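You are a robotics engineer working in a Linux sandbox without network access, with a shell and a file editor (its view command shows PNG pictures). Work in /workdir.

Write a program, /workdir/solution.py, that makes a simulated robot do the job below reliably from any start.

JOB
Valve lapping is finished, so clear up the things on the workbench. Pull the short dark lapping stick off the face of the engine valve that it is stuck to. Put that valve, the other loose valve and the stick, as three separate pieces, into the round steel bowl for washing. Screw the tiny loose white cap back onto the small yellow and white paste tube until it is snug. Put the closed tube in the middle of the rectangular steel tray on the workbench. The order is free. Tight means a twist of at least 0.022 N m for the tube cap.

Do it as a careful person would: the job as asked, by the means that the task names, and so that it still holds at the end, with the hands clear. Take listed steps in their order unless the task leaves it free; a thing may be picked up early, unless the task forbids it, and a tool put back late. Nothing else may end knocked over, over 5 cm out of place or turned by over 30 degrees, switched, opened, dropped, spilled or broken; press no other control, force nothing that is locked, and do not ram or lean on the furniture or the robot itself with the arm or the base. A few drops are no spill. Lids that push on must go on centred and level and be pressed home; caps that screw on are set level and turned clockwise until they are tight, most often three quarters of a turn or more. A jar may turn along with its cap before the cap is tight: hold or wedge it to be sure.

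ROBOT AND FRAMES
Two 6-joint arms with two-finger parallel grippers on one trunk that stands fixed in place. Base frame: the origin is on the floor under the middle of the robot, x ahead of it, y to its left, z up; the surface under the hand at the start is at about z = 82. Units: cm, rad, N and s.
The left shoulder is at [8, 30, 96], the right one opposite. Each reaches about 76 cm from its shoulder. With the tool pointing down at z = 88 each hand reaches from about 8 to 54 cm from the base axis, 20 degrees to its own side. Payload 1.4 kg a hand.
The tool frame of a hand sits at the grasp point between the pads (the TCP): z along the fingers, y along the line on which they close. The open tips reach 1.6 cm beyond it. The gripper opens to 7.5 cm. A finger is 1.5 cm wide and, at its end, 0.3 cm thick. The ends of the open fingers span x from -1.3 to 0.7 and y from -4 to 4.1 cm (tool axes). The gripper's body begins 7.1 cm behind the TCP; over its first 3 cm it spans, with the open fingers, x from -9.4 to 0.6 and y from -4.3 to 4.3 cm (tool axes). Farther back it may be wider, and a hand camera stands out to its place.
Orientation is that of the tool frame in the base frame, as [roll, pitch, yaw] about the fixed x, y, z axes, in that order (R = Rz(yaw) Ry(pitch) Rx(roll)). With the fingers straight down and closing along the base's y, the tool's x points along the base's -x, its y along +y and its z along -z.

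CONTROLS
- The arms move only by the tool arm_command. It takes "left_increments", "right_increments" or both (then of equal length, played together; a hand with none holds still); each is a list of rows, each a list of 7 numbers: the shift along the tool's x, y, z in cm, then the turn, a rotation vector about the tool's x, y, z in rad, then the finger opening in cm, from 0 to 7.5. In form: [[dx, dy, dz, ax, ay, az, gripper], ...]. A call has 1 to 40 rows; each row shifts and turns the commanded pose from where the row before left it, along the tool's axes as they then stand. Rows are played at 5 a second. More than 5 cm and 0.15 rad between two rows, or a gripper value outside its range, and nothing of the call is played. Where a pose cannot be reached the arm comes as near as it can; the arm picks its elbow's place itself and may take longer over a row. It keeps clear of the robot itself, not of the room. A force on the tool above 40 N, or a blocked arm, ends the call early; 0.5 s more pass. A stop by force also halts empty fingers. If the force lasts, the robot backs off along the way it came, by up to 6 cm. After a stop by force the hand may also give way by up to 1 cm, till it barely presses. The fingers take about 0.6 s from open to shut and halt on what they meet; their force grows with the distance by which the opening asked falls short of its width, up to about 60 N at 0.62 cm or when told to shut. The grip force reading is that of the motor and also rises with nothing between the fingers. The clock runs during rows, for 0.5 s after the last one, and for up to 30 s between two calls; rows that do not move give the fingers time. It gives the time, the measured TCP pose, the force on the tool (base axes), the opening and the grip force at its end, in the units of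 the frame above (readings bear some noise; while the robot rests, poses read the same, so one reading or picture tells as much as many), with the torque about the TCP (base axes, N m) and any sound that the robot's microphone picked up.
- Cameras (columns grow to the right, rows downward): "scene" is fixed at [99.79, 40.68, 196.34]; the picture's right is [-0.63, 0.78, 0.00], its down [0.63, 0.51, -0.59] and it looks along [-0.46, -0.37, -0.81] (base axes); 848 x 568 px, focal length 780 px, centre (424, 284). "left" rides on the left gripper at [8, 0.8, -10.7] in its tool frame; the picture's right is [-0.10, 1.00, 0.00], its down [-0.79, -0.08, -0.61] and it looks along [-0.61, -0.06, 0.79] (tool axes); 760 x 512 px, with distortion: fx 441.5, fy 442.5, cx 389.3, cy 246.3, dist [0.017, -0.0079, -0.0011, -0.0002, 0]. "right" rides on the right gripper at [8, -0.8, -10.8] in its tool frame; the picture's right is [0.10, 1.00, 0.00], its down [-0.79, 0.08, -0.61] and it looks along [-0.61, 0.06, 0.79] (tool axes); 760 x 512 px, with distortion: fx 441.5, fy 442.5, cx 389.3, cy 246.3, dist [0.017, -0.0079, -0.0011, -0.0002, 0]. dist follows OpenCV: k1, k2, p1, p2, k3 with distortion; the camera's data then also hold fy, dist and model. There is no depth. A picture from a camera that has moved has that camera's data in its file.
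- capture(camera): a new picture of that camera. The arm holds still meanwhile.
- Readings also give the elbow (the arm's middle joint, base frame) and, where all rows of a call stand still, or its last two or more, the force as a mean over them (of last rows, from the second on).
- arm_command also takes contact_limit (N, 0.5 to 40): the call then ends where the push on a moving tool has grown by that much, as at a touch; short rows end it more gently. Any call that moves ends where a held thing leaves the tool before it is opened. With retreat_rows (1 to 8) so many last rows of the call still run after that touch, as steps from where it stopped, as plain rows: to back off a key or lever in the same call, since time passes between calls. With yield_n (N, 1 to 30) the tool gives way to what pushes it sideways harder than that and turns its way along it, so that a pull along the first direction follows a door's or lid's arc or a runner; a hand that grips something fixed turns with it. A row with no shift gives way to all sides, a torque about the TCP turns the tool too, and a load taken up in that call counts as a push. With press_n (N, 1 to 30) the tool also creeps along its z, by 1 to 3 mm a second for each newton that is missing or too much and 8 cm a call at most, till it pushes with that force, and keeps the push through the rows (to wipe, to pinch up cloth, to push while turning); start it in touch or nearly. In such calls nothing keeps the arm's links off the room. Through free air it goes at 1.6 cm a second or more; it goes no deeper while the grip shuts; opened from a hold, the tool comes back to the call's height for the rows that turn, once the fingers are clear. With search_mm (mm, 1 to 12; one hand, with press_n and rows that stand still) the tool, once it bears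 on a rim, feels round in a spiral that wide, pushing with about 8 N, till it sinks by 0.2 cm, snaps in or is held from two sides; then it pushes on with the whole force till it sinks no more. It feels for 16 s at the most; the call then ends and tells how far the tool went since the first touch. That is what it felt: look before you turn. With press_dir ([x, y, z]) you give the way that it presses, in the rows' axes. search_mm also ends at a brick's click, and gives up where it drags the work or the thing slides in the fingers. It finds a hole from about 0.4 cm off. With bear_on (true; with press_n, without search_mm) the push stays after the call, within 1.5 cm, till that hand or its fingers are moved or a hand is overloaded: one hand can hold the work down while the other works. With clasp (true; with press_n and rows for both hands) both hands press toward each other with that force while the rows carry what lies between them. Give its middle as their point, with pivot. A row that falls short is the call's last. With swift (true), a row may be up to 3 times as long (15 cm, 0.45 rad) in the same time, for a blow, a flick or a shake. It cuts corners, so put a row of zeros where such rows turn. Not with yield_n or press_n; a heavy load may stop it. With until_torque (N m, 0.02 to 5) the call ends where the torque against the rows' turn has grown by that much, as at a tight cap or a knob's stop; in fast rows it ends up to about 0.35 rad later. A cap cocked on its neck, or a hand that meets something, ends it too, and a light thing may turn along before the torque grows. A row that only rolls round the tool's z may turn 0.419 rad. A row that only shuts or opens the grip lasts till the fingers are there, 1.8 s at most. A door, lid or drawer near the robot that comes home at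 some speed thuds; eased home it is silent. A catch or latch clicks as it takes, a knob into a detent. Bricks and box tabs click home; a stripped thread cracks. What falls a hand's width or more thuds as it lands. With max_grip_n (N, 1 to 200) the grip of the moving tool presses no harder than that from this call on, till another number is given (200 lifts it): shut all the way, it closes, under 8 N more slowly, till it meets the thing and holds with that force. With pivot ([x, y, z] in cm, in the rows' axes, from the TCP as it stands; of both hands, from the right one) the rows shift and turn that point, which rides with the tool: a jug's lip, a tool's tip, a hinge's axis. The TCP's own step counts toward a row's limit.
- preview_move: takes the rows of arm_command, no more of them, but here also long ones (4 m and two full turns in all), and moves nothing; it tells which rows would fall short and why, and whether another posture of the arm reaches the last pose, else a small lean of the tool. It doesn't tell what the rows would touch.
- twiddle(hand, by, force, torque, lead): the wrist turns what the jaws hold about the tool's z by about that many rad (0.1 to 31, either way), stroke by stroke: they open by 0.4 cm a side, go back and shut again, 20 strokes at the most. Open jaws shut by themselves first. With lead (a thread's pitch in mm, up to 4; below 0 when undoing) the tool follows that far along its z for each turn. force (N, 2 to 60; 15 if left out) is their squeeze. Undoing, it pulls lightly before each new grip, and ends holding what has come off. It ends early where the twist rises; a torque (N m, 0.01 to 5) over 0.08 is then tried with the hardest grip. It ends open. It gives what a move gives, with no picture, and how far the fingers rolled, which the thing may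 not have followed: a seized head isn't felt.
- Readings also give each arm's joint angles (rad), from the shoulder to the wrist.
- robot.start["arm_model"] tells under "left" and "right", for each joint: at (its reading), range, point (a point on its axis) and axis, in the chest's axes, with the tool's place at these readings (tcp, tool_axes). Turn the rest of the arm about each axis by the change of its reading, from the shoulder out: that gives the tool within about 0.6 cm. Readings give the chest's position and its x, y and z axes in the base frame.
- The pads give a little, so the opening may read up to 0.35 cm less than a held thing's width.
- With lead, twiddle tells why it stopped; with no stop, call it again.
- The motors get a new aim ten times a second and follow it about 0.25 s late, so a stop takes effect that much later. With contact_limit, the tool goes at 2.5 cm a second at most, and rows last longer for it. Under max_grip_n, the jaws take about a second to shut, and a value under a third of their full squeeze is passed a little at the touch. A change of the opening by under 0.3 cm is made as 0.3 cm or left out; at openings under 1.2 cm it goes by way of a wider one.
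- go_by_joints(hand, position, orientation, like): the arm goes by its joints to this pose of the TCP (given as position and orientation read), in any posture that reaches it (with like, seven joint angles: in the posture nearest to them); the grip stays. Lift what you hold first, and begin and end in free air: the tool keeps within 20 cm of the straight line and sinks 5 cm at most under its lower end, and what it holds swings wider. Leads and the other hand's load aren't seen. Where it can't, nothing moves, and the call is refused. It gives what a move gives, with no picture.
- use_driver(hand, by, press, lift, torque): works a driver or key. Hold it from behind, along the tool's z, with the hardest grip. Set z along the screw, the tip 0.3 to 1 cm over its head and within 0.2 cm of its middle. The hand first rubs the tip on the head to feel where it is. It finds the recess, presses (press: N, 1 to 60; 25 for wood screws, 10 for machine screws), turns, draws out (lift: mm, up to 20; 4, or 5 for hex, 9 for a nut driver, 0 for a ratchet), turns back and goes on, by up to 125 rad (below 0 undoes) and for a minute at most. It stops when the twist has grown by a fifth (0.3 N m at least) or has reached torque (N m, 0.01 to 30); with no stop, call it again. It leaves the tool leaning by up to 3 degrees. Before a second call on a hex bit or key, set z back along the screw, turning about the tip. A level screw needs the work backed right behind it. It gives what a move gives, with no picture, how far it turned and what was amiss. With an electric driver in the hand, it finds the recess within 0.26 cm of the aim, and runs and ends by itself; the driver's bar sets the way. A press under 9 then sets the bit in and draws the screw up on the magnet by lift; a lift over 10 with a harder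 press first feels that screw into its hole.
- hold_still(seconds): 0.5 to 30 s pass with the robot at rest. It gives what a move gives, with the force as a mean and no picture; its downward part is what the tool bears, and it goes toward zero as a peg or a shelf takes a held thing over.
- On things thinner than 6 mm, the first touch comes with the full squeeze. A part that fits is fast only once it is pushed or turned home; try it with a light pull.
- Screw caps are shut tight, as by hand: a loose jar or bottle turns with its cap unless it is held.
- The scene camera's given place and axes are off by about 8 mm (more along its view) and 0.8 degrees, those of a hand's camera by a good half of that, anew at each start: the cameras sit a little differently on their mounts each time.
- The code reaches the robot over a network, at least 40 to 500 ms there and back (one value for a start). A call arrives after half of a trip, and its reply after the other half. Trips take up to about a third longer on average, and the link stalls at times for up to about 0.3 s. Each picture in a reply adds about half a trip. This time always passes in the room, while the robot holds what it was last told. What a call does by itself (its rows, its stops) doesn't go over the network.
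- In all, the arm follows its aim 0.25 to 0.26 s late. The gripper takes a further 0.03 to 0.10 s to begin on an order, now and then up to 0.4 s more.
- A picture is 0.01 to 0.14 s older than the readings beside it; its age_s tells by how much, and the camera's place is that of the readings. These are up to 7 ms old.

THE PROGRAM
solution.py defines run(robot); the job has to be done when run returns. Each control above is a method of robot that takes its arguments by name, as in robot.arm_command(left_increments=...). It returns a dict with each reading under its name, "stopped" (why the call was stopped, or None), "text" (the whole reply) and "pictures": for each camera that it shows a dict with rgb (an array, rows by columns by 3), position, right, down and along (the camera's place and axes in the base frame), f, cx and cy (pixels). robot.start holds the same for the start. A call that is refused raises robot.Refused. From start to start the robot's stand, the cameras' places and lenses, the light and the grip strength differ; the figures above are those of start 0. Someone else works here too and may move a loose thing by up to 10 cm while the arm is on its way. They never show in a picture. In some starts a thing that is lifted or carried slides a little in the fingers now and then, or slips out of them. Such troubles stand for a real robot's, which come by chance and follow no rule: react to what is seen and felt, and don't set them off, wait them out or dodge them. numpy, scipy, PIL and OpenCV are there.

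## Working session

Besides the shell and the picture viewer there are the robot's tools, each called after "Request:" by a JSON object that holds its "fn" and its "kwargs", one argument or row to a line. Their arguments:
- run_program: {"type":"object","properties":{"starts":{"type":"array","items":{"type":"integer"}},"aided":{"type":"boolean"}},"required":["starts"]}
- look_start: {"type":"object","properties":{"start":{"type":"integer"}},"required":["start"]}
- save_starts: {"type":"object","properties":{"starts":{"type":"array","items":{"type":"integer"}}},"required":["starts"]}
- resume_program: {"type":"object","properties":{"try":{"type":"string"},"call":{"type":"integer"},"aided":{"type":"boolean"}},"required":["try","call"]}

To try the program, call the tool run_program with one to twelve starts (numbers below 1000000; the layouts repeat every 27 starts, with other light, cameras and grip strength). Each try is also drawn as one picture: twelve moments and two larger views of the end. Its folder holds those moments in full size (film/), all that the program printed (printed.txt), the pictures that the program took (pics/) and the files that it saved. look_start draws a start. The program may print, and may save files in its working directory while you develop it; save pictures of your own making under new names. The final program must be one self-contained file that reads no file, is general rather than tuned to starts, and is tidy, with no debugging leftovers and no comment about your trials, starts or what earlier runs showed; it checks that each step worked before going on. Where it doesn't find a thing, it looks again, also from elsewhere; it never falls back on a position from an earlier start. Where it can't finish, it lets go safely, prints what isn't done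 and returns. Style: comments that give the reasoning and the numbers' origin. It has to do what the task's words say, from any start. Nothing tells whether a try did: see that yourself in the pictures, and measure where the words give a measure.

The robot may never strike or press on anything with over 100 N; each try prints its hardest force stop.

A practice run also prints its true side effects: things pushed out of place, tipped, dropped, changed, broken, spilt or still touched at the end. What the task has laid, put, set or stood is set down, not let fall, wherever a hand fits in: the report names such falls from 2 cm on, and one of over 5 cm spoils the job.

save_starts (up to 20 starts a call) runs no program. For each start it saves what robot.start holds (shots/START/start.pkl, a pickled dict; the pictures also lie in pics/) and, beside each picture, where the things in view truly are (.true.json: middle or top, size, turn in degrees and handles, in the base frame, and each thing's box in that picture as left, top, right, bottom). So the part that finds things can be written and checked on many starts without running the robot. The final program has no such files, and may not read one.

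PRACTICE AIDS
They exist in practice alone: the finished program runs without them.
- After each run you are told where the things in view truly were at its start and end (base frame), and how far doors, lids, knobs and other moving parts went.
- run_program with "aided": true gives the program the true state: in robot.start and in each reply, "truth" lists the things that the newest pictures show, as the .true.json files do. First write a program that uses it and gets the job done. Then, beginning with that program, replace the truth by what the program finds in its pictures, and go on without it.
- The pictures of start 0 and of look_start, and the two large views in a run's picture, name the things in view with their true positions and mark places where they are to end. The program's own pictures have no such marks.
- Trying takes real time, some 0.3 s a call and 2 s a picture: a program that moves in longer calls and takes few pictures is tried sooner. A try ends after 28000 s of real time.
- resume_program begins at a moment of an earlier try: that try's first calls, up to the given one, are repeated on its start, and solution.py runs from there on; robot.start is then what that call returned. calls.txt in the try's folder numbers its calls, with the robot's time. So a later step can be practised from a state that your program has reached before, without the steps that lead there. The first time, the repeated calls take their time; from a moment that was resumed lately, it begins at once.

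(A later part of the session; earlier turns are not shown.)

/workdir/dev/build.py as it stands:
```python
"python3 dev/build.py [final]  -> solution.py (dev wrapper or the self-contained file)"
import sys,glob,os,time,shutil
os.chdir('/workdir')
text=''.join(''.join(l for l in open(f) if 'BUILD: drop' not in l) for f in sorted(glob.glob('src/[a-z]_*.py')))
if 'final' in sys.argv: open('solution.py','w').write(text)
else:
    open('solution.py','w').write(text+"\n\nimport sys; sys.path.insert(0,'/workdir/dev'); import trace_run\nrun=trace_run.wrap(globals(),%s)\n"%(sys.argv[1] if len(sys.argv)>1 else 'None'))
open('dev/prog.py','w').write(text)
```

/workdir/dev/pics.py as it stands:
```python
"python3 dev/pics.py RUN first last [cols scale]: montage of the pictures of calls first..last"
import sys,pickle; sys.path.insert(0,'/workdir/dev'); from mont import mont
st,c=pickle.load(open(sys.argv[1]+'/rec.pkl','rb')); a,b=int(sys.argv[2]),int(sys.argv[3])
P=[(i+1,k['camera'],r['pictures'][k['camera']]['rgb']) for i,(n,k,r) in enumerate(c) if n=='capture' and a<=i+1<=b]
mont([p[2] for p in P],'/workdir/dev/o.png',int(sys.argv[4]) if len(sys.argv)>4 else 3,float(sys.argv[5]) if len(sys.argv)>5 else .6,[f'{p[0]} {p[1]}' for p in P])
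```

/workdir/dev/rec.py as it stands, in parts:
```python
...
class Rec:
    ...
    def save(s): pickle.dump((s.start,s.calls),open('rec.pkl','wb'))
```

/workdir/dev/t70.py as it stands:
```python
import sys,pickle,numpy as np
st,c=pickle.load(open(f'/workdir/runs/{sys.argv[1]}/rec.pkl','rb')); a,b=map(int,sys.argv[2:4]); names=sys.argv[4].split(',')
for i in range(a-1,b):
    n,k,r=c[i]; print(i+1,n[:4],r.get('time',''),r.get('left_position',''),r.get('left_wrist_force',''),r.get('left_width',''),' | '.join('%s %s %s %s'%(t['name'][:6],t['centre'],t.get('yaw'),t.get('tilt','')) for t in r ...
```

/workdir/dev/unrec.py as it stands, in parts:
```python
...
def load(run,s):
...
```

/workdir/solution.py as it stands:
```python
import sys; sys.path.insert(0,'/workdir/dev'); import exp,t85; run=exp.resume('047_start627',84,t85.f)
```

View /workdir/dev/o.png

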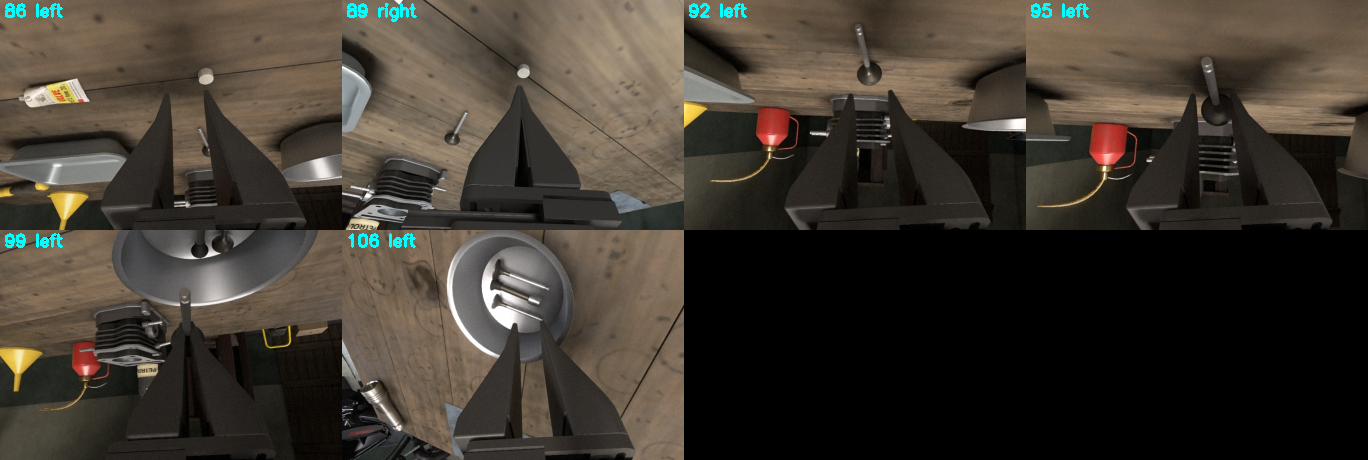

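```bash
cd /workdir && cat > dev/faults.txt <<'E'
{630:[('slip','freed valve',1,.1),('slip','cap',1,.5)],
 631:[('slip','freed valve',1,.6),('slip','tube',2,.5)],
 632:[('slip','freed valve',2,.6),('slip','cap',2,.4)],
 633:[('slip','freed valve',2,.8),('slip','tube',1,.8)],
 634:[('slip','loose valve',1,.5),('slip','stick',1,.2)],
 635:[('slip','loose valve',1,.75),('slip','stick',2,.7)],
 636:[('slip','freed valve',1,.2),('slip','cap',2,.8)],
 637:[('slip','freed valve',1,.4),('slip','tube',2,.75)],
}
E
python3 dev/build.py
```

```text
(no output)
```

Request:
{"fn": "run_program", "kwargs": {
  "starts": [630,631,632,633,634,635,636,637],
  "aided": true
}}

```text
start 630: the program ran to its end; ended at 524 s after 215 calls; force stops 0; side effects: none; picture: runs/049_start630/film.png
truly, at the start (base frame, cm): intake valve middle [51.9, 10.4, 83.5], turned -90.0 degrees; steel wash bowl middle [63.0, 23.0, 85.0], turned -90.0 degrees; exhaust valve middle [47.9, 20.2, 82.6], turned 148.0 degrees; lapping stick middle [45.9, 13.2, 82.9], turned -90.0 degrees; valve paste tube middle [45.0, -11.1, 82.9], turned 90.0 degrees; small steel tray middle [61.0, -17.0, 84.0], turned -90.0 degrees; wire brush middle [42.4, -43.6, 82.8], turned -90.0 degrees; tube cap middle [45.0, 5.0, 82.4], turned -90.0 degrees; paint brush middle [65.0, -43.0, 82.7], turned -70.0 degrees; cotton rag middle [67.8, 62.6, 82.1], its own corners [[57.0, 73.3, 82.2], [57.1, 51.7, 82.2], [78.9, 51.8, 82.1], [78.5, 73.8, 82.2]], 98% lying open
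truly, at the end (base frame, cm): intake valve middle [63.2, 20.7, 83.1], turned -134.0 degrees; steel wash bowl middle [63.0, 23.0, 85.0], turned -90.0 degrees; exhaust valve middle [64.0, 25.1, 83.1], turned 55.0 degrees; lapping stick middle [63.8, 22.9, 83.2], turned -92.0 degrees; valve paste tube middle [61.4, -17.8, 83.1], turned -82.0 degrees; small steel tray middle [61.0, -17.0, 84.0], turned -90.0 degrees; wire brush middle [42.4, -43.6, 82.8], turned -90.0 degrees; right workbench drawer middle [49.7, -26.8, 67.0], slid to 0.0 (shut 0.0, open 32.0); left workbench drawer middle [49.7, 31.7, 67.0], slid to 0.0 (shut 0.0, open 32.0); tube cap middle [61.6, -14.8, 83.2], turned 174.0 degrees; paint brush middle [65.0, -43.0, 82.7], turned -70.0 degrees
truly, parts that move: left workbench drawer slides from 0 (shut) to 320 (open) mm: 0 at the start, 0 to 0 on the way, 0 at the end; right workbench drawer slides from 0 (shut) to 320 (open) mm: 0 at the start, 0 to 0 on the way, 0 at the end
Setback: injected slip.
Setback: injected slip.
The job is done.

start 631: the program ran to its end; ended at 542 s after 221 calls; force stops 0; side effects: none; picture: runs/049_start631/film.png
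truly, at the start (base frame, cm): intake valve middle [46.9, 5.4, 83.5], turned -90.0 degrees; steel wash bowl middle [58.0, 18.0, 85.0], turned -90.0 degrees; exhaust valve middle [42.9, 15.2, 82.6], turned 148.0 degrees; lapping stick middle [40.9, 8.2, 82.9], turned -90.0 degrees; valve paste tube middle [40.0, -16.1, 82.9], turned 90.0 degrees; small steel tray middle [56.0, -22.0, 84.0], turned -90.0 degrees; wire brush middle [37.4, -48.6, 82.8], turned -90.0 degrees; paint brush middle [60.0, -48.0, 82.7], turned -70.0 degrees; tube cap middle [40.0, 0.0, 82.4], turned -90.0 degrees; cotton rag middle [62.8, 57.6, 82.1], its own corners [[52.0, 68.3, 82.2], [52.1, 46.7, 82.2], [73.9, 46.8, 82.1], [73.5, 68.8, 82.2]], 98% lying open
truly, at the end (base frame, cm): intake valve middle [58.0, 16.3, 83.1], turned 94.0 degrees; steel wash bowl middle [58.0, 18.0, 85.0], turned -90.0 degrees; exhaust valve middle [58.4, 20.5, 83.0], turned -121.0 degrees; lapping stick middle [58.6, 18.4, 83.2], turned -95.0 degrees; valve paste tube middle [55.7, -22.0, 82.5], turned -94.0 degrees; small steel tray middle [56.0, -22.0, 84.0], turned -90.0 degrees; wire brush middle [37.4, -48.6, 82.8], turned -90.0 degrees; tube cap middle [55.5, -24.8, 83.4], turned 108.0 degrees; right workbench drawer middle [44.7, -31.8, 67.0], slid to 0.0 (shut 0.0, open 32.0); paint brush middle [60.0, -48.0, 82.7], turned -70.0 degrees
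truly, parts that move: left workbench drawer slides from 0 (shut) to 320 (open) mm: 0 at the start, 0 to 0 on the way, 0 at the end; right workbench drawer slides from 0 (shut) to 320 (open) mm: 0 at the start, 0 to 0 on the way, 0 at the end
Setback: injected slip.
Setback: injected slip.
The job is done.

start 632: the program ran to its end; ended at 606 s after 230 calls; force stops 0; side effects: none; picture: runs/049_start632/film.png
truly, at the start (base frame, cm): intake valve middle [51.9, 5.4, 83.5], turned -90.0 degrees; steel wash bowl middle [63.0, 18.0, 85.0], turned -90.0 degrees; exhaust valve middle [47.9, 15.2, 82.6], turned 148.0 degrees; lapping stick middle [45.9, 8.2, 82.9], turned -90.0 degrees; valve paste tube middle [45.0, -16.1, 82.9], turned 90.0 degrees; small steel tray middle [61.0, -22.0, 84.0], turned -90.0 degrees; wire brush middle [42.4, -48.6, 82.8], turned -90.0 degrees; tube cap middle [45.0, 0.0, 82.4], turned -90.0 degrees; paint brush middle [65.0, -48.0, 82.7], turned -70.0 degrees; cotton rag middle [67.8, 57.6, 82.1], its own corners [[57.0, 68.3, 82.2], [57.1, 46.7, 82.2], [78.9, 46.8, 82.1], [78.5, 68.8, 82.2]], 98% lying open
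truly, at the end (base frame, cm): intake valve middle [63.0, 15.5, 83.1], turned -134.0 degrees; steel wash bowl middle [63.0, 18.0, 85.0], turned -90.0 degrees; exhaust valve middle [63.2, 20.3, 83.0], turned -116.0 degrees; lapping stick middle [63.9, 18.6, 83.1], turned -108.0 degrees; valve paste tube middle [61.4, -22.2, 83.1], turned -71.0 degrees; small steel tray middle [61.0, -22.0, 84.0], turned -90.0 degrees; wire brush middle [42.4, -48.6, 82.8], turned -90.0 degrees; tube cap middle [61.0, -19.3, 83.2], turned -171.0 degrees; right workbench drawer middle [49.7, -31.8, 67.0], slid to 0.0 (shut 0.0, open 32.0); left workbench drawer middle [49.7, 26.7, 67.0], slid to 0.0 (shut 0.0, open 32.0); paint brush middle [65.0, -48.0, 82.7], turned -70.0 degrees
truly, parts that move: left workbench drawer slides from 0 (shut) to 320 (open) mm: 0 at the start, 0 to 0 on the way, 0 at the end; right workbench drawer slides from 0 (shut) to 320 (open) mm: 0 at the start, 0 to 0 on the way, 0 at the end
Setback: injected slip.
Setback: injected slip.
The job is done.

start 633: the program ran to its end; ended at 1359 s after 563 calls; force stops 0; side effects: crate intake valve was dropped, not set down; intake valve was let fall 12 cm into its place; picture: runs/049_start633/film.png
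truly, at the start (base frame, cm): intake valve middle [51.9, 15.4, 83.5], turned -90.0 degrees; steel wash bowl middle [63.0, 28.0, 85.0], turned -90.0 degrees; exhaust valve middle [47.9, 25.2, 82.6], turned 148.0 degrees; lapping stick middle [45.9, 18.2, 82.9], turned -90.0 degrees; valve paste tube middle [45.0, -6.1, 82.9], turned 90.0 degrees; small steel tray middle [61.0, -12.0, 84.0], turned -90.0 degrees; wire brush middle [42.4, -38.6, 82.8], turned -90.0 degrees; tube cap middle [45.0, 10.0, 82.4], turned -90.0 degrees; left workbench drawer middle [49.7, 36.7, 67.0], slid to 0.0 (shut 0.0, open 32.0); right workbench drawer middle [49.7, -21.8, 67.0], slid to 0.0 (shut 0.0, open 32.0); paint brush middle [65.0, -38.0, 82.7], turned -70.0 degrees
truly, at the end (base frame, cm): intake valve middle [70.9, 18.4, 82.8], turned -110.0 degrees; steel wash bowl middle [63.0, 28.0, 85.0], turned -90.0 degrees; exhaust valve middle [63.6, 30.0, 83.0], turned -65.0 degrees; lapping stick middle [63.3, 27.9, 83.2], turned 72.0 degrees; valve paste tube middle [62.0, -12.5, 83.1], turned -79.0 degrees; small steel tray middle [61.0, -12.0, 84.0], turned -90.0 degrees; wire brush middle [42.4, -38.6, 82.8], turned -90.0 degrees; left workbench drawer middle [49.7, 36.7, 67.0], slid to 0.0 (shut 0.0, open 32.0); right workbench drawer middle [49.7, -21.8, 67.0], slid to 0.0 (shut 0.0, open 32.0); paint brush middle [65.0, -38.0, 82.7], turned -70.0 degrees; tube cap middle [62.0, -9.5, 83.2], turned 174.0 degrees
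truly, parts that move: left workbench drawer slides from 0 (shut) to 320 (open) mm: 0 at the start, 0 to 0 on the way, 0 at the end; right workbench drawer slides from 0 (shut) to 320 (open) mm: 0 at the start, 0 to 0 on the way, 0 at the end
Setback: injected slip.
Setback: the freed valve is not seen in the bowl.
Setback: the freed valve is nowhere to be seen.
Setback: the freed valve is nowhere to be seen.
Setback: the freed valve is nowhere to be seen.
Setback: injected slip.
Setback: the right arm stopped (stopped in row 4 (right hand): the held thing left the tool; the commanded pose is now the measured one).
Setback: the freed valve is nowhere to be seen.
Setback: the freed valve is nowhere to be seen.
Setback: the freed valve is nowhere to be seen.
Setback: the freed valve is nowhere to be seen.
Setback: the freed valve is nowhere to be seen.
Not done: the freed valve into the bowl.

start 634: the program ran to its end; ended at 1899 s after 786 calls; force stops 0; side effects: none; picture: runs/049_start634/film.png
truly, at the start (base frame, cm): intake valve middle [46.9, 10.4, 83.5], turned -90.0 degrees; steel wash bowl middle [58.0, 23.0, 85.0], turned -90.0 degrees; exhaust valve middle [42.9, 20.2, 82.6], turned 148.0 degrees; lapping stick middle [40.9, 13.2, 82.9], turned -90.0 degrees; valve paste tube middle [40.0, -11.1, 82.9], turned 90.0 degrees; small steel tray middle [56.0, -17.0, 84.0], turned -90.0 degrees; wire brush middle [37.4, -43.6, 82.8], turned -90.0 degrees; paint brush middle [60.0, -43.0, 82.7], turned -70.0 degrees; tube cap middle [40.0, 5.0, 82.4], turned -90.0 degrees; cotton rag middle [62.8, 62.6, 82.1], its own corners [[52.0, 73.3, 82.2], [52.1, 51.7, 82.2], [73.9, 51.8, 82.1], [73.5, 73.8, 82.2]], 98% lying open
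truly, at the end (base frame, cm): intake valve middle [58.7, 25.1, 83.2], turned 175.0 degrees; steel wash bowl middle [58.0, 23.0, 85.0], turned -90.0 degrees; exhaust valve middle [57.8, 20.9, 83.0], turned -77.0 degrees; lapping stick middle [51.5, 29.7, 82.8], turned -25.0 degrees; valve paste tube middle [56.6, -17.7, 83.1], turned -61.0 degrees; small steel tray middle [56.0, -17.0, 84.0], turned -90.0 degrees; wire brush middle [37.4, -43.6, 82.8], turned -90.0 degrees; tube cap middle [55.7, -14.9, 83.2], turned 135.0 degrees; paint brush middle [60.0, -43.0, 82.7], turned -70.0 degrees
truly, parts that move: left workbench drawer slides from 0 (shut) to 320 (open) mm: 0 at the start, 0 to 0 on the way, 0 at the end; right workbench drawer slides from 0 (shut) to 320 (open) mm: 0 at the start, 0 to 0 on the way, 0 at the end
Setback: injected slip.
Setback: the stick is nowhere to be seen.
Setback: the stick is nowhere to be seen.
Setback: the stick is nowhere to be seen.
Setback: the stick is nowhere to be seen.
Setback: the stick is nowhere to be seen.
Setback: the stick is nowhere to be seen.
Setback: the stick is nowhere to be seen.
Setback: the stick is nowhere to be seen.
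Setback: the stick is nowhere to be seen.
Setback: the stick is nowhere to be seen.
Setback: the stick is nowhere to be seen.
Not done: the stick into the bowl.

start 635: the program ran to its end; ended at 1462 s after 587 calls; force stops 0; side effects: crate exhaust valve was dropped, not set down; exhaust valve was let fall 8 cm into its place; picture: runs/049_start635/film.png
truly, at the start (base frame, cm): intake valve middle [51.9, 10.4, 83.5], turned -90.0 degrees; steel wash bowl middle [63.0, 23.0, 85.0], turned -90.0 degrees; exhaust valve middle [47.9, 20.2, 82.6], turned 148.0 degrees; lapping stick middle [45.9, 13.2, 82.9], turned -90.0 degrees; valve paste tube middle [45.0, -11.1, 82.9], turned 90.0 degrees; small steel tray middle [61.0, -17.0, 84.0], turned -90.0 degrees; wire brush middle [42.4, -43.6, 82.8], turned -90.0 degrees; tube cap middle [45.0, 5.0, 82.4], turned -90.0 degrees; paint brush middle [65.0, -43.0, 82.7], turned -70.0 degrees; cotton rag middle [67.8, 62.6, 82.1], its own corners [[57.0, 73.3, 82.2], [57.1, 51.7, 82.2], [78.9, 51.8, 82.1], [78.5, 73.8, 82.2]], 98% lying open
truly, at the end (base frame, cm): intake valve middle [63.2, 20.9, 83.1], turned -81.0 degrees; steel wash bowl middle [62.9, 23.0, 85.0], turned -90.0 degrees; exhaust valve middle [58.2, 24.0, 85.5], turned 22.0 degrees; lapping stick middle [63.0, 23.4, 83.2], turned 83.0 degrees; valve paste tube middle [61.4, -17.5, 83.1], turned -82.0 degrees; small steel tray middle [61.0, -17.0, 84.0], turned -90.0 degrees; wire brush middle [42.4, -43.6, 82.8], turned -90.0 degrees; right workbench drawer middle [49.7, -26.8, 67.0], slid to 0.0 (shut 0.0, open 32.0); left workbench drawer middle [49.7, 31.7, 67.0], slid to 0.0 (shut 0.0, open 32.0);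 tube cap middle [61.5, -14.6, 83.2], turned 171.0 degrees; paint brush middle [65.0, -43.0, 82.7], turned -70.0 degrees
truly, parts that move: left workbench drawer slides from 0 (shut) to 320 (open) mm: 0 at the start, 0 to 0 on the way, 0 at the end; right workbench drawer slides from 0 (shut) to 320 (open) mm: 0 at the start, 0 to 0 on the way, 0 at the end
Setback: injected slip.
Setback: injected slip.
Setback: the stick is not seen in the bowl.
Setback: the stick is not seen in the bowl.
Setback: the stick is nowhere to be seen.
Setback: the stick is nowhere to be seen.
Setback: the stick is nowhere to be seen.
Setback: the stick is nowhere to be seen.
Setback: the stick is nowhere to be seen.
Setback: the stick is nowhere to be seen.
Setback: the stick is nowhere to be seen.
Not done: the stick into the bowl.

start 636: the program ran to its end; ended at 525 s after 223 calls; force stops 0; side effects: none; picture: runs/049_start636/film.png
truly, at the start (base frame, cm): intake valve middle [46.9, 5.4, 83.5], turned -90.0 degrees; steel wash bowl middle [58.0, 18.0, 85.0], turned -90.0 degrees; exhaust valve middle [42.9, 15.2, 82.6], turned 148.0 degrees; lapping stick middle [40.9, 8.2, 82.9], turned -90.0 degrees; valve paste tube middle [40.0, -16.1, 82.9], turned 90.0 degrees; small steel tray middle [56.0, -22.0, 84.0], turned -90.0 degrees; wire brush middle [37.4, -48.6, 82.8], turned -90.0 degrees; paint brush middle [60.0, -48.0, 82.7], turned -70.0 degrees; tube cap middle [40.0, 0.0, 82.4], turned -90.0 degrees; cotton rag middle [62.8, 57.6, 82.1], its own corners [[52.0, 68.3, 82.2], [52.1, 46.7, 82.2], [73.9, 46.8, 82.1], [73.5, 68.8, 82.2]], 98% lying open
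truly, at the end (base frame, cm): intake valve middle [57.6, 15.9, 83.1], turned 113.0 degrees; steel wash bowl middle [58.0, 18.0, 85.0], turned -90.0 degrees; exhaust valve middle [58.4, 20.4, 83.1], turned 111.0 degrees; lapping stick middle [58.2, 18.0, 83.2], turned -97.0 degrees; valve paste tube middle [55.8, -22.3, 83.1], turned -85.0 degrees; small steel tray middle [56.0, -22.0, 84.0], turned -90.0 degrees; wire brush middle [37.4, -48.6, 82.8], turned -90.0 degrees; tube cap middle [56.1, -19.3, 83.2], turned 34.0 degrees; paint brush middle [60.0, -48.0, 82.7], turned -70.0 degrees
truly, parts that move: left workbench drawer slides from 0 (shut) to 320 (open) mm: 0 at the start, 0 to 0 on the way, 0 at the end; right workbench drawer slides from 0 (shut) to 320 (open) mm: 0 at the start, 0 to 0 on the way, 0 at the end
Setback: injected slip.
Setback: injected slip.
The job is done.

start 637: the program ran to its end; ended at 603 s after 248 calls; force stops 0; side effects: none; picture: runs/049_start637/film.png
truly, at the start (base frame, cm): intake valve middle [51.9, 5.4, 83.5], turned -90.0 degrees; steel wash bowl middle [63.0, 18.0, 85.0], turned -90.0 degrees; exhaust valve middle [47.9, 15.2, 82.6], turned 148.0 degrees; lapping stick middle [45.9, 8.2, 82.9], turned -90.0 degrees; valve paste tube middle [45.0, -16.1, 82.9], turned 90.0 degrees; small steel tray middle [61.0, -22.0, 84.0], turned -90.0 degrees; wire brush middle [42.4, -48.6, 82.8], turned -90.0 degrees; tube cap middle [45.0, 0.0, 82.4], turned -90.0 degrees; paint brush middle [65.0, -48.0, 82.7], turned -70.0 degrees; cotton rag middle [67.8, 57.6, 82.1], its own corners [[57.0, 68.3, 82.2], [57.1, 46.7, 82.2], [78.9, 46.8, 82.1], [78.5, 68.8, 82.2]], 98% lying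 open
truly, at the end (base frame, cm): intake valve middle [63.2, 15.9, 83.1], turned -137.0 degrees; steel wash bowl middle [63.0, 18.0, 85.0], turned -90.0 degrees; exhaust valve middle [63.9, 19.9, 83.1], turned 76.0 degrees; lapping stick middle [63.5, 17.8, 83.2], turned -93.0 degrees; valve paste tube middle [61.8, -22.1, 82.5], turned 109.0 degrees; small steel tray middle [61.0, -22.0, 84.0], turned -90.0 degrees; wire brush middle [42.4, -48.6, 82.8], turned -90.0 degrees; tube cap middle [60.9, -19.4, 83.4], turned 12.0 degrees; right workbench drawer middle [49.7, -31.8, 67.0], slid to 0.0 (shut 0.0, open 32.0); left workbench drawer middle [49.7, 26.7, 67.0], slid to 0.0 (shut 0.0, open 32.0); paint brush middle [65.0, -48.0, 82.7], turned -70.0 degrees
truly, parts that move: left workbench drawer slides from 0 (shut) to 320 (open) mm: 0 at the start, 0 to 0 on the way, 0 at the end; right workbench drawer slides from 0 (shut) to 320 (open) mm: 0 at the start, 0 to 0 on the way, 0 at the end
Setback: injected slip.
Setback: injected slip.
Setback: the tube is not seen in the tray.
The job is done.
```

```bash
cd /workdir && grep -n -A45 "INJECTED" runs/049_start634/log.txt | cut -c1-170 | head -150
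```

```text
22: 37   110s    INJECTED slip left loose valve [48.66 19.42 94.79]
23- 37   110s   SETBACK in put_into injected slip
24- 37   110s recover 
25- 37   110s stow left loose valve bowl 2.20
26- 37   110s take left loose valve
27- 39   112s    search loose valve [50.76  8.53 -0.35] 0.50 [0]
28- 39   112s find loose valve
29- 39   112s look_at [49.6  20.05 82.64] 23
30- 41   118s    search loose valve [49.01  8.21 -0.53] 0.73 [0]
31- 43   123s    search loose valve [48.29  8.75 -0.49] 0.78 [0]
32- 44   128s    settle left [46.46  9.73 86.3 ] miss [-0.21  0.11 -0.01] [ 0.2  0.1 -0.3] q [ 0.45  0.62  1.49  0.73  1.57 -0.  ] [1]
33- 46   129s outlined loose valve (.)
34- 47   132s    fingers left w 0.42 [1]
35- 47   132s    holds loose valve [2.28 0.   0.09] [-0.89 -0.01  0.45] tip z 82.19
36- 48   134s put_into left bowl 2.20
37- 50   137s    search bowl [58.74 22.18  0.  ] 0.92 [0]
38- 50   137s set_down left T[57.73 24.35 84.86] x[-0.91  0.14 -0.39] 9.85
39- 51   140s    ! heard pop
40- 51   140s    settle left [57.73 24.35 85.86] miss [-0.06 -0.09  0.04] [-0.3 -0.1 -0.2] q [0.14 0.87 1.08 0.83 1.73 0.03] [1]
41- 53   142s    fingers left w 1.61 [1]
42- 55   145s seen_in bowl loose valve
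43- 55   145s look_at [58.74 22.18 82.  ] 28 -2
44- 57   151s    search bowl [58.76 22.05  0.  ] 0.88 [0]
45- 57   151s    on_floor loose valve [ 0.8   2.18  1.14 -0.14] 0.56 [0]
46- 57   151s    (negative test)
47- 57   151s    on_floor freed valve [0.44 1.5  1.22 0.  ] 0.22 [0]
48- 57   151s separate 
49- 57   151s take left stick with its valve
50- 59   166s    search stick with its valve [39.91 -6.75 -1.64] 0.18 [0]
51- 59   166s find stick with its valve
52- 59   166s look_at [44.39 10.85 83.23] 23
53- 61   172s    search stick with its valve [40.22 14.78  1.58] 0.28 [0]
54- 61   172s look_at [44.39 10.85 82.  ] 32
55- 63   178s    search stick with its valve [55.32 36.03  1.12] 0.52 [0]
56- 63   178s look_at [53.49 32.22 83.23] 23
57- 65   183s    search stick with its valve [55.32 36.04  1.13] 0.39 [0]
58- 65   183s look_at [46.  9. 82.] 32
59- 67   190s    search stick with its valve [39.99 14.62  1.59] 0.32 [0]
60- 67   190s look_at [34.  9. 82.] 32
61- 69   194s    search stick with its valve [32.32 13.58  2.32] 0.44 [0]
62- 69   194s look_at [58.  9. 82.] 32
63- 71   199s    search stick with its valve [51.87 -7.1   2.89] 0.41 [0]
64- 71   199s look_at [46. 26. 82.] 32
65- 73   204s    search stick with its valve [47.11 23.37 -2.24] 0.34 [0]
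66- 73   204s look_at [34. 26. 82.] 32
67- 75   209s    search stick with its valve [32.07 13.83  2.33] 0.41 [0]
```

```bash
cd /workdir && python3 dev/t70.py 049_start634 36 57 lapp,intake,exhaust 2>&1 | cut -c1-220; python3 dev/pics.py runs/049_start634 38 58 3 0.6
```

```text
36 arm_ 108.5 [48.4, 20.53, 94.38] [-4.0, 0.3, -1.0] 2.18 intake [46.9, 10.4, 83.5] -90.0 95 | exhaus [34.2, 15.1, 82.7] 76.0 83 | lappin [40.9, 13.2, 82.9] -90.0 95 thud
37 arm_ 109.9 [48.38, 20.53, 94.39] [-5.0, 1.1, -1.6] 0.0 intake [46.9, 10.4, 83.5] -90.0 95 | exhaus [32.9, 13.2, 82.7] -105.0 83 | lappin [40.9, 13.2, 82.9] -90.0 95 
38 arm_ 111.8 [45.45, 18.43, 88.34] [7.6, -3.5, -0.2] 2.4 intake [46.9, 10.4, 83.5] -90.0 95 | exhaus [32.9, 13.2, 82.7] -105.0 83 | lappin [40.9, 13.2, 82.9] -90.0 95 
39 capt     intake [46.9, 10.4, 83.5] -90.0 95 | exhaus [32.9, 13.2, 82.7] -105.0 83 | lappin [40.9, 13.2, 82.9] -90.0 95 
40 arm_ 118.2 [47.09, 21.44, 92.85] [-8.4, 1.5, -1.9] 2.4 intake [46.9, 10.4, 83.5] -90.0 95 | exhaus [32.9, 13.2, 82.7] -105.0 83 | lappin [40.9, 13.2, 82.9] -90.0 95 
41 capt     intake [46.9, 10.4, 83.5] -90.0 95 | exhaus [32.9, 13.2, 82.7] -105.0 83 | lappin [40.9, 13.2, 82.9] -90.0 95 
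42 arm_ 123.4 [45.06, 11.24, 89.19] [5.6, -2.5, 1.3] 2.4 intake [46.9, 10.4, 83.5] -90.0 95 | exhaus [32.9, 13.2, 82.7] -105.0 83 | lappin [40.9, 13.2, 82.9] -90.0 95 
43 capt     intake [46.9, 10.4, 83.5] -90.0 95 | exhaus [32.9, 13.2, 82.7] -105.0 83 | lappin [40.9, 13.2, 82.9] -90.0 95 
44 arm_ 127.6 [46.05, 10.8, 85.9] [-4.2, 2.5, -0.6] 2.4 intake [46.9, 10.4, 83.5] -90.0 95 | exhaus [32.9, 13.2, 82.7] -105.0 83 | lappin [40.9, 13.2, 82.9] -90.0 95 
45 arm_ 129.2 [46.3, 10.81, 83.65] [0.4, -0.3, 2.8] 2.4 intake [46.9, 10.4, 83.5] -90.0 95 | exhaus [32.9, 13.2, 82.7] -105.0 83 | lappin [40.9, 13.2, 82.9] -90.0 95 
46 capt     intake [46.9, 10.4, 83.5] -90.0 95 | exhaus [32.9, 13.2, 82.7] -105.0 83 | lappin [40.9, 13.2, 82.9] -90.0 95 
47 arm_ 132.1 [46.24, 10.73, 83.53] [0.2, -0.4, 1.4] 0.42 intake [46.8, 10.2, 83.5] -93.0 95 | exhaus [32.9, 13.2, 82.7] -105.0 83 | lappin [40.9, 13.3, 82.9] -93.0 95 
48 arm_ 133.5 [46.12, 10.89, 85.94] [-0.8, 0.0, -2.3] 0.42 intake [46.7, 10.3, 85.9] -95.0 95 | exhaus [32.9, 13.2, 82.7] -105.0 83 | lappin [40.7, 13.4, 85.3] -95.0 95 
49 arm_ 136.8 [54.19, 25.39, 94.32] [-12.1, 1.1, -4.9] 0.42 intake [54.8, 25.1, 94.4] -30.0 98 | exhaus [32.9, 13.2, 82.7] -105.0 83 | lappin [48.2, 25.8, 93.5] -30.0 98 
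50 capt     intake [54.8, 25.1, 94.4] -30.0 98 | exhaus [32.9, 13.2, 82.7] -105.0 83 | lappin [48.2, 25.8, 93.5] -30.0 98 
51 arm_ 140.1 [57.21, 25.27, 85.42] [2.5, -1.7, 1.7] 0.42 intake [57.9, 25.1, 85.5] -35.0 97 | exhaus [32.9, 13.2, 82.7] -105.0 83 | lappin [51.5, 29.6, 83.2] -25.0 101 pop
52 arm_ 141.3 [57.28, 25.33, 84.53] [-6.7, 1.2, 1.4] 0.42 intake [58.0, 25.2, 84.6] -32.0 97 | exhaus [32.9, 13.2, 82.7] -105.0 83 | lappin [51.5, 29.7, 82.8] -25.0 92 
53 arm_ 142.5 [57.27, 25.34, 84.35] [0.6, 0.4, 0.1] 1.61 intake [58.7, 25.1, 83.2] 175.0 81 | exhaus [32.9, 13.2, 82.7] -105.0 83 | lappin [51.5, 29.7, 82.8] -25.0 92 
54 arm_ 143.6 [57.12, 25.39, 85.82] [10.1, -1.5, -1.2] 1.61 intake [58.7, 25.1, 83.2] 175.0 81 | exhaus [32.9, 13.2, 82.7] -105.0 83 | lappin [51.5, 29.7, 82.8] -25.0 92 
55 arm_ 145.3 [54.26, 25.6, 94.23] [0.7, 1.1, -1.6] 1.61 intake [58.7, 25.1, 83.2] 175.0 81 | exhaus [32.9, 13.2, 82.7] -105.0 83 | lappin [51.5, 29.7, 82.8] -25.0 92 
56 arm_ 151.4 [54.46, 21.38, 96.0] [7.1, -1.2, 1.7] 1.61 intake [58.7, 25.1, 83.2] 175.0 81 | exhaus [32.9, 13.2, 82.7] -105.0 83 | lappin [51.5, 29.7, 82.8] -25.0 92 
57 capt     intake [58.7, 25.1, 83.2] 175.0 81 | exhaus [32.9, 13.2, 82.7] -105.0 83 | lappin [51.5, 29.7, 82.8] -25.0 92 
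```

View /workdir/dev/o.png

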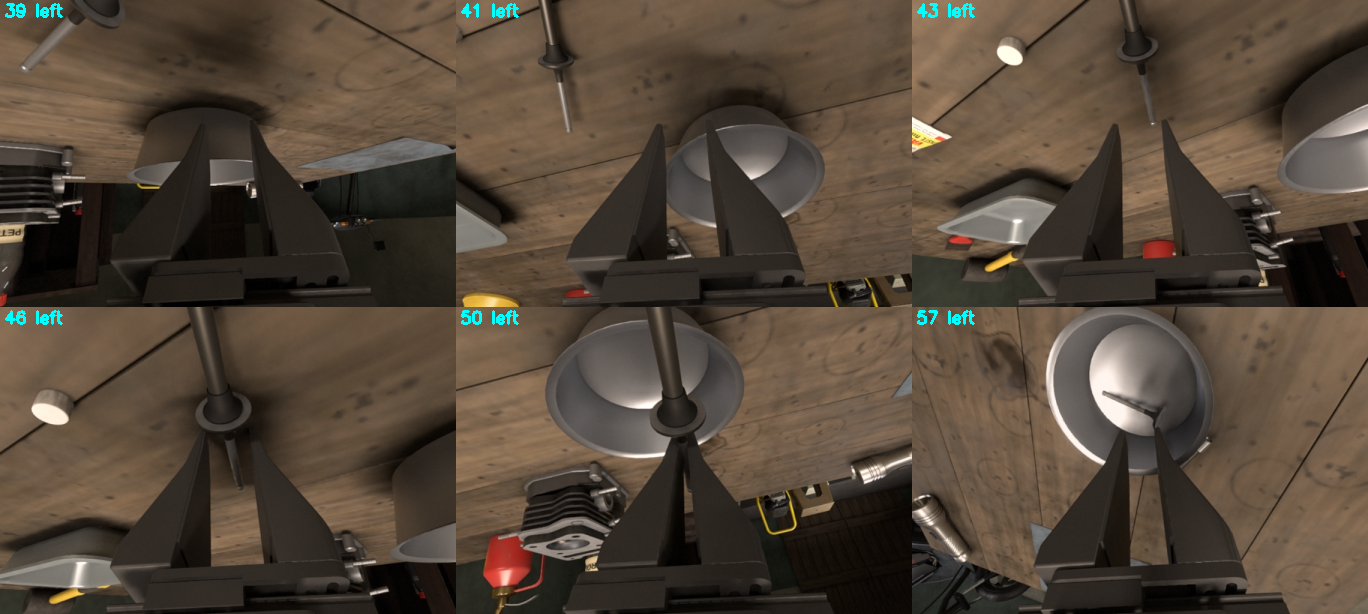

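```bash
cd /workdir && grep -n "search stick \[" runs/049_start634/log.txt | head -24 | cut -c1-120; grep -n -A40 "INJECTED" runs/049_start635/log.txt | grep -v "look_at\|negative" | cut -c1-150 | head -90
```

```text
85: 95   259s    search stick [ 35.28 -32.61  -1.11] 0.31 [0]
87: 98   266s    search stick [34.27 11.17  2.65] 0.41 [0]
89:101   273s    search stick [51.13 26.6   1.18] 0.66 [0]
91:103   277s    search stick [51.23 26.76  1.11] 0.47 [0]
93:106   285s    search stick [39.97  3.92  1.38] 0.47 [0]
95:109   293s    search stick [40.19  4.5   1.37] 0.39 [0]
97:111   297s    search stick [31.19 14.1  -0.77] 0.54 [0]
99:113   301s    search stick [31.08 14.38 -0.77] 0.40 [0]
101:116   308s    search stick [58.31 -0.1   1.51] 0.21 [0]
103:119   316s    search stick [56.85  8.33  1.66] 0.08 [0]
105:122   323s    search stick [ 65.97 -11.57  -1.5 ] 0.36 [0]
107:125   328s    search stick [53.36 31.32 -2.11] 0.46 [0]
109:127   332s    search stick [51.2  26.7   1.11] 0.51 [0]
111:130   338s    search stick [40.26  5.06  1.52] 0.39 [0]
113:133   343s    search stick [31.76 14.73 -0.9 ] 0.56 [0]
115:135   347s    search stick [30.99 14.22 -0.78] 0.37 [0]
117:138   354s    search stick [ 69.73 -38.08  -1.47] 0.45 [0]
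119:140   362s    search stick [ 70.4  -38.96  -1.61] 0.32 [0]
121:143   372s    search stick [51.02 26.66  1.1 ] 0.61 [0]
123:145   375s    search stick [51.2  26.76  1.11] 0.50 [0]
131:147   381s    search stick [ 36.19 -46.47   1.27] 0.47 [0]
133:150   389s    search stick [ 35.47 -32.81  -1.7 ] 0.22 [0]
135:152   395s    search stick [50.75 26.22  0.59] 0.59 [0]
137:155   402s    search stick [51.25 26.57  1.1 ] 0.48 [0]
21: 36   110s    INJECTED slip left loose valve [56.21 24.77 97.33]
22- 36   110s   SETBACK in put_into injected slip
23- 36   110s recover 
24- 36   110s stow left loose valve bowl 2.20
25- 36   110s seen_in bowl loose valve
27- 38   116s    search bowl [62.59 24.75  0.  ] 0.85 [0]
28- 38   116s    on_floor loose valve [-0.2   1.52  1.14 -1.4 ] 0.25 [0]
30- 41   132s    search bowl [62.66 24.75  0.  ] 0.84 [0]
31- 41   132s    on_floor loose valve [-1.23  0.97  1.14  1.19] 0.37 [0]
33- 41   132s    on_floor freed valve [-3.8   0.47  1.22  0.35] 0.21 [0]
34- 41   132s separate 
35- 41   132s take left stick with its valve
36- 43   145s    search stick with its valve [52.79 11.2  -0.41] 0.79 [0]
37- 44   150s    settle left [45.9  14.16 86.29] miss [-0.21  0.11 -0.01] [ 0.2 -0.1  0.1] q [ 0.44  0.51  1.65  0.59  1.62 -0.03] [1]
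38- 46   152s outlined stick with its valve (.)
39- 47   154s    fingers left w 0.65 [1]
40- 47   154s    holds stick with its valve [-2.72  0.    1.75] [-0.97  0.01  0.26] tip z 82.19
41- 48   156s present_valve 
42- 50   160s    settle left [35.93  0.78 87.12] miss [-0.1   0.06 -0.2 ] [0.2 0.4 0.1] q [ 0.55  0.34  2.23 -0.22  1.06  0.83] [1]
43- 51   164s pull_off 
44- 52   165s    settle right [41.31 -2.02 88.  ] miss [0.06 0.04 0.09] [ 0.  -0.   0.3] q [0.34 0.65 1.65 0.51 0.75 0.59] [1]
45- 54   165s    measure stick with its valve in left [-2.71 -0.02  1.78] x[-0.96 -0.    0.26] fit 0.72 e [ 0.12 -0.02 -0.12] [2]
46- 55   168s    settle right [41.3  -0.18 86.41] miss [ 0.04 -0.01  0.09] [ 0.3 -0.2  0.2] q [0.37 0.68 1.68 0.39 0.77 0.66] [1]
47- 57   168s    measure stick with its valve in left [-2.71  0.03  1.77] x[-0.97  0.01  0.26] fit 0.68 e [-0.05 -0.17 -0.03] [2]
48- 60   172s    settle right [41.3  -0.12 86.38] miss [-0.07 -0.   -0.05] [ 0.1 -0.  -0. ] q [0.38 0.7  1.65 0.42 0.78 0.66] [3]
49- 61   173s    fingers right w 0.39 [1]
50- 61   173s    holds freed valve [2.29 0.   0.13] [-1.  0. -0.] tip z 84.89
51- 61   173s draw_apart 
52- 62   175s    ! heard pop
53- 64   175s    measure stick in left [-2.67  0.    1.95] x[-0.95 -0.01  0.3 ] fit 0.66 | freed valve in right [2.47 0.04 0.08] x[-1.    0.01  0.06] 
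54- 65   177s lay_ready right left
55- 65   177s lay_on_bench right 3
56- 67   185s set_down right T[37.26  3.42 83.86] x[-0.81  0.55  0.2 ] 4.50
57- 69   187s    settle right [37.26  3.42 84.86] miss [-0.09 -0.09 -0.06] [-0.3  0.1 -0. ] q [0.62 0.94 1.04 1.28 1.36 1.31] [2]
58- 71   190s    fingers right w 1.59 [1]
59- 73   192s stow left stick bowl 0.00
60- 73   192s take left stick
61- 73   192s put_into left bowl 0.00
--
65: 77   202s    INJECTED slip left stick [56.3  26.15 96.37]
66- 77   202s   SETBACK in put_into injected slip
67- 77   202s recover 
68- 77   202s stow left stick bowl 0.00
69- 77   202s seen_in bowl stick
71- 79   208s    search bowl [62.62 24.76  0.  ] 0.89 [0]
72- 79   208s    on_floor stick [-3.77  0.48  1.23  2.02] 0.18 [0]
73- 79   208s    on_floor loose valve [-0.2   1.35  1.14 -1.4 ] 0.24 [0]
75- 82   226s    search bowl [62.66 24.69  0.  ] 0.85 [0]
76- 82   226s    on_floor stick [-1.56  1.5   1.23 -1.95] 0.25 [0]
77- 82   226s    on_floor loose valve [-1.06 -0.22  1.14  1.19] 0.21 [0]
79- 84   237s    search bowl [62.61 24.87  0.  ] 0.94 [0]
80- 84   237s    on_floor stick [ 2.69 -0.88  1.23  1.75] 0.18 [0]
81- 84   237s    on_floor loose valve [ 0.81 -2.73  1.14 -1.19] 0.18 [0]
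82- 84   237s   SETBACK in seen_in the stick is not seen in the bowl
83- 84   237s recover 
84- 84   237s recover 
85- 84   237s stow left stick bowl 0.00
86- 84   237s take left stick
87- 84   237s find stick
89- 86   246s    search stick [40.89  1.77  2.57] 0.53 [0]
91- 88   249s    search stick [ 43.66 -43.91   1.22] 0.45 [0]
93- 91   257s    search stick [40.65  1.22  2.58] 0.61 [0]
95- 94   265s    search stick [40.84  1.04  2.49] 0.45 [0]
97- 96   269s    search stick [41.53  1.61  2.57] 0.61 [0]
99- 98   273s    search stick [40.46  1.14  2.41] 0.52 [0]
101-101   281s    search stick [28.12  0.57 -1.53] 0.05 [0]
103-104   288s    search stick [29.68 -2.95  1.55] 0.35 [0]
105-107   296s    search stick [45.16  5.86 -1.39] 0.37 [0]
```

```bash
cd /workdir && python3 - <<'E'
import pickle,numpy as np,cv2
from PIL import Image
out=[]
for run,ns in (('049_start634',(101,103,127)),('049_start635',(38,41,84))):
    st,c=pickle.load(open(f'runs/{run}/rec.pkl','rb'))
    row=[]
    for n in ns:
        p=list(c[n-1][2]['pictures'].values())[0]['rgb'].copy(); cv2.putText(p,f'{run[-3:]} {n}',(5,30),0,1,(0,255,255),2); row.append(cv2.resize(p,None,fx=.65,fy=.65,interpolation=cv2.INTER_AREA))
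    out.append(np.hstack(row)); del c
Image.fromarray(np.vstack(out)).save('dev/o.png')
E
```

```text
(no output)
```

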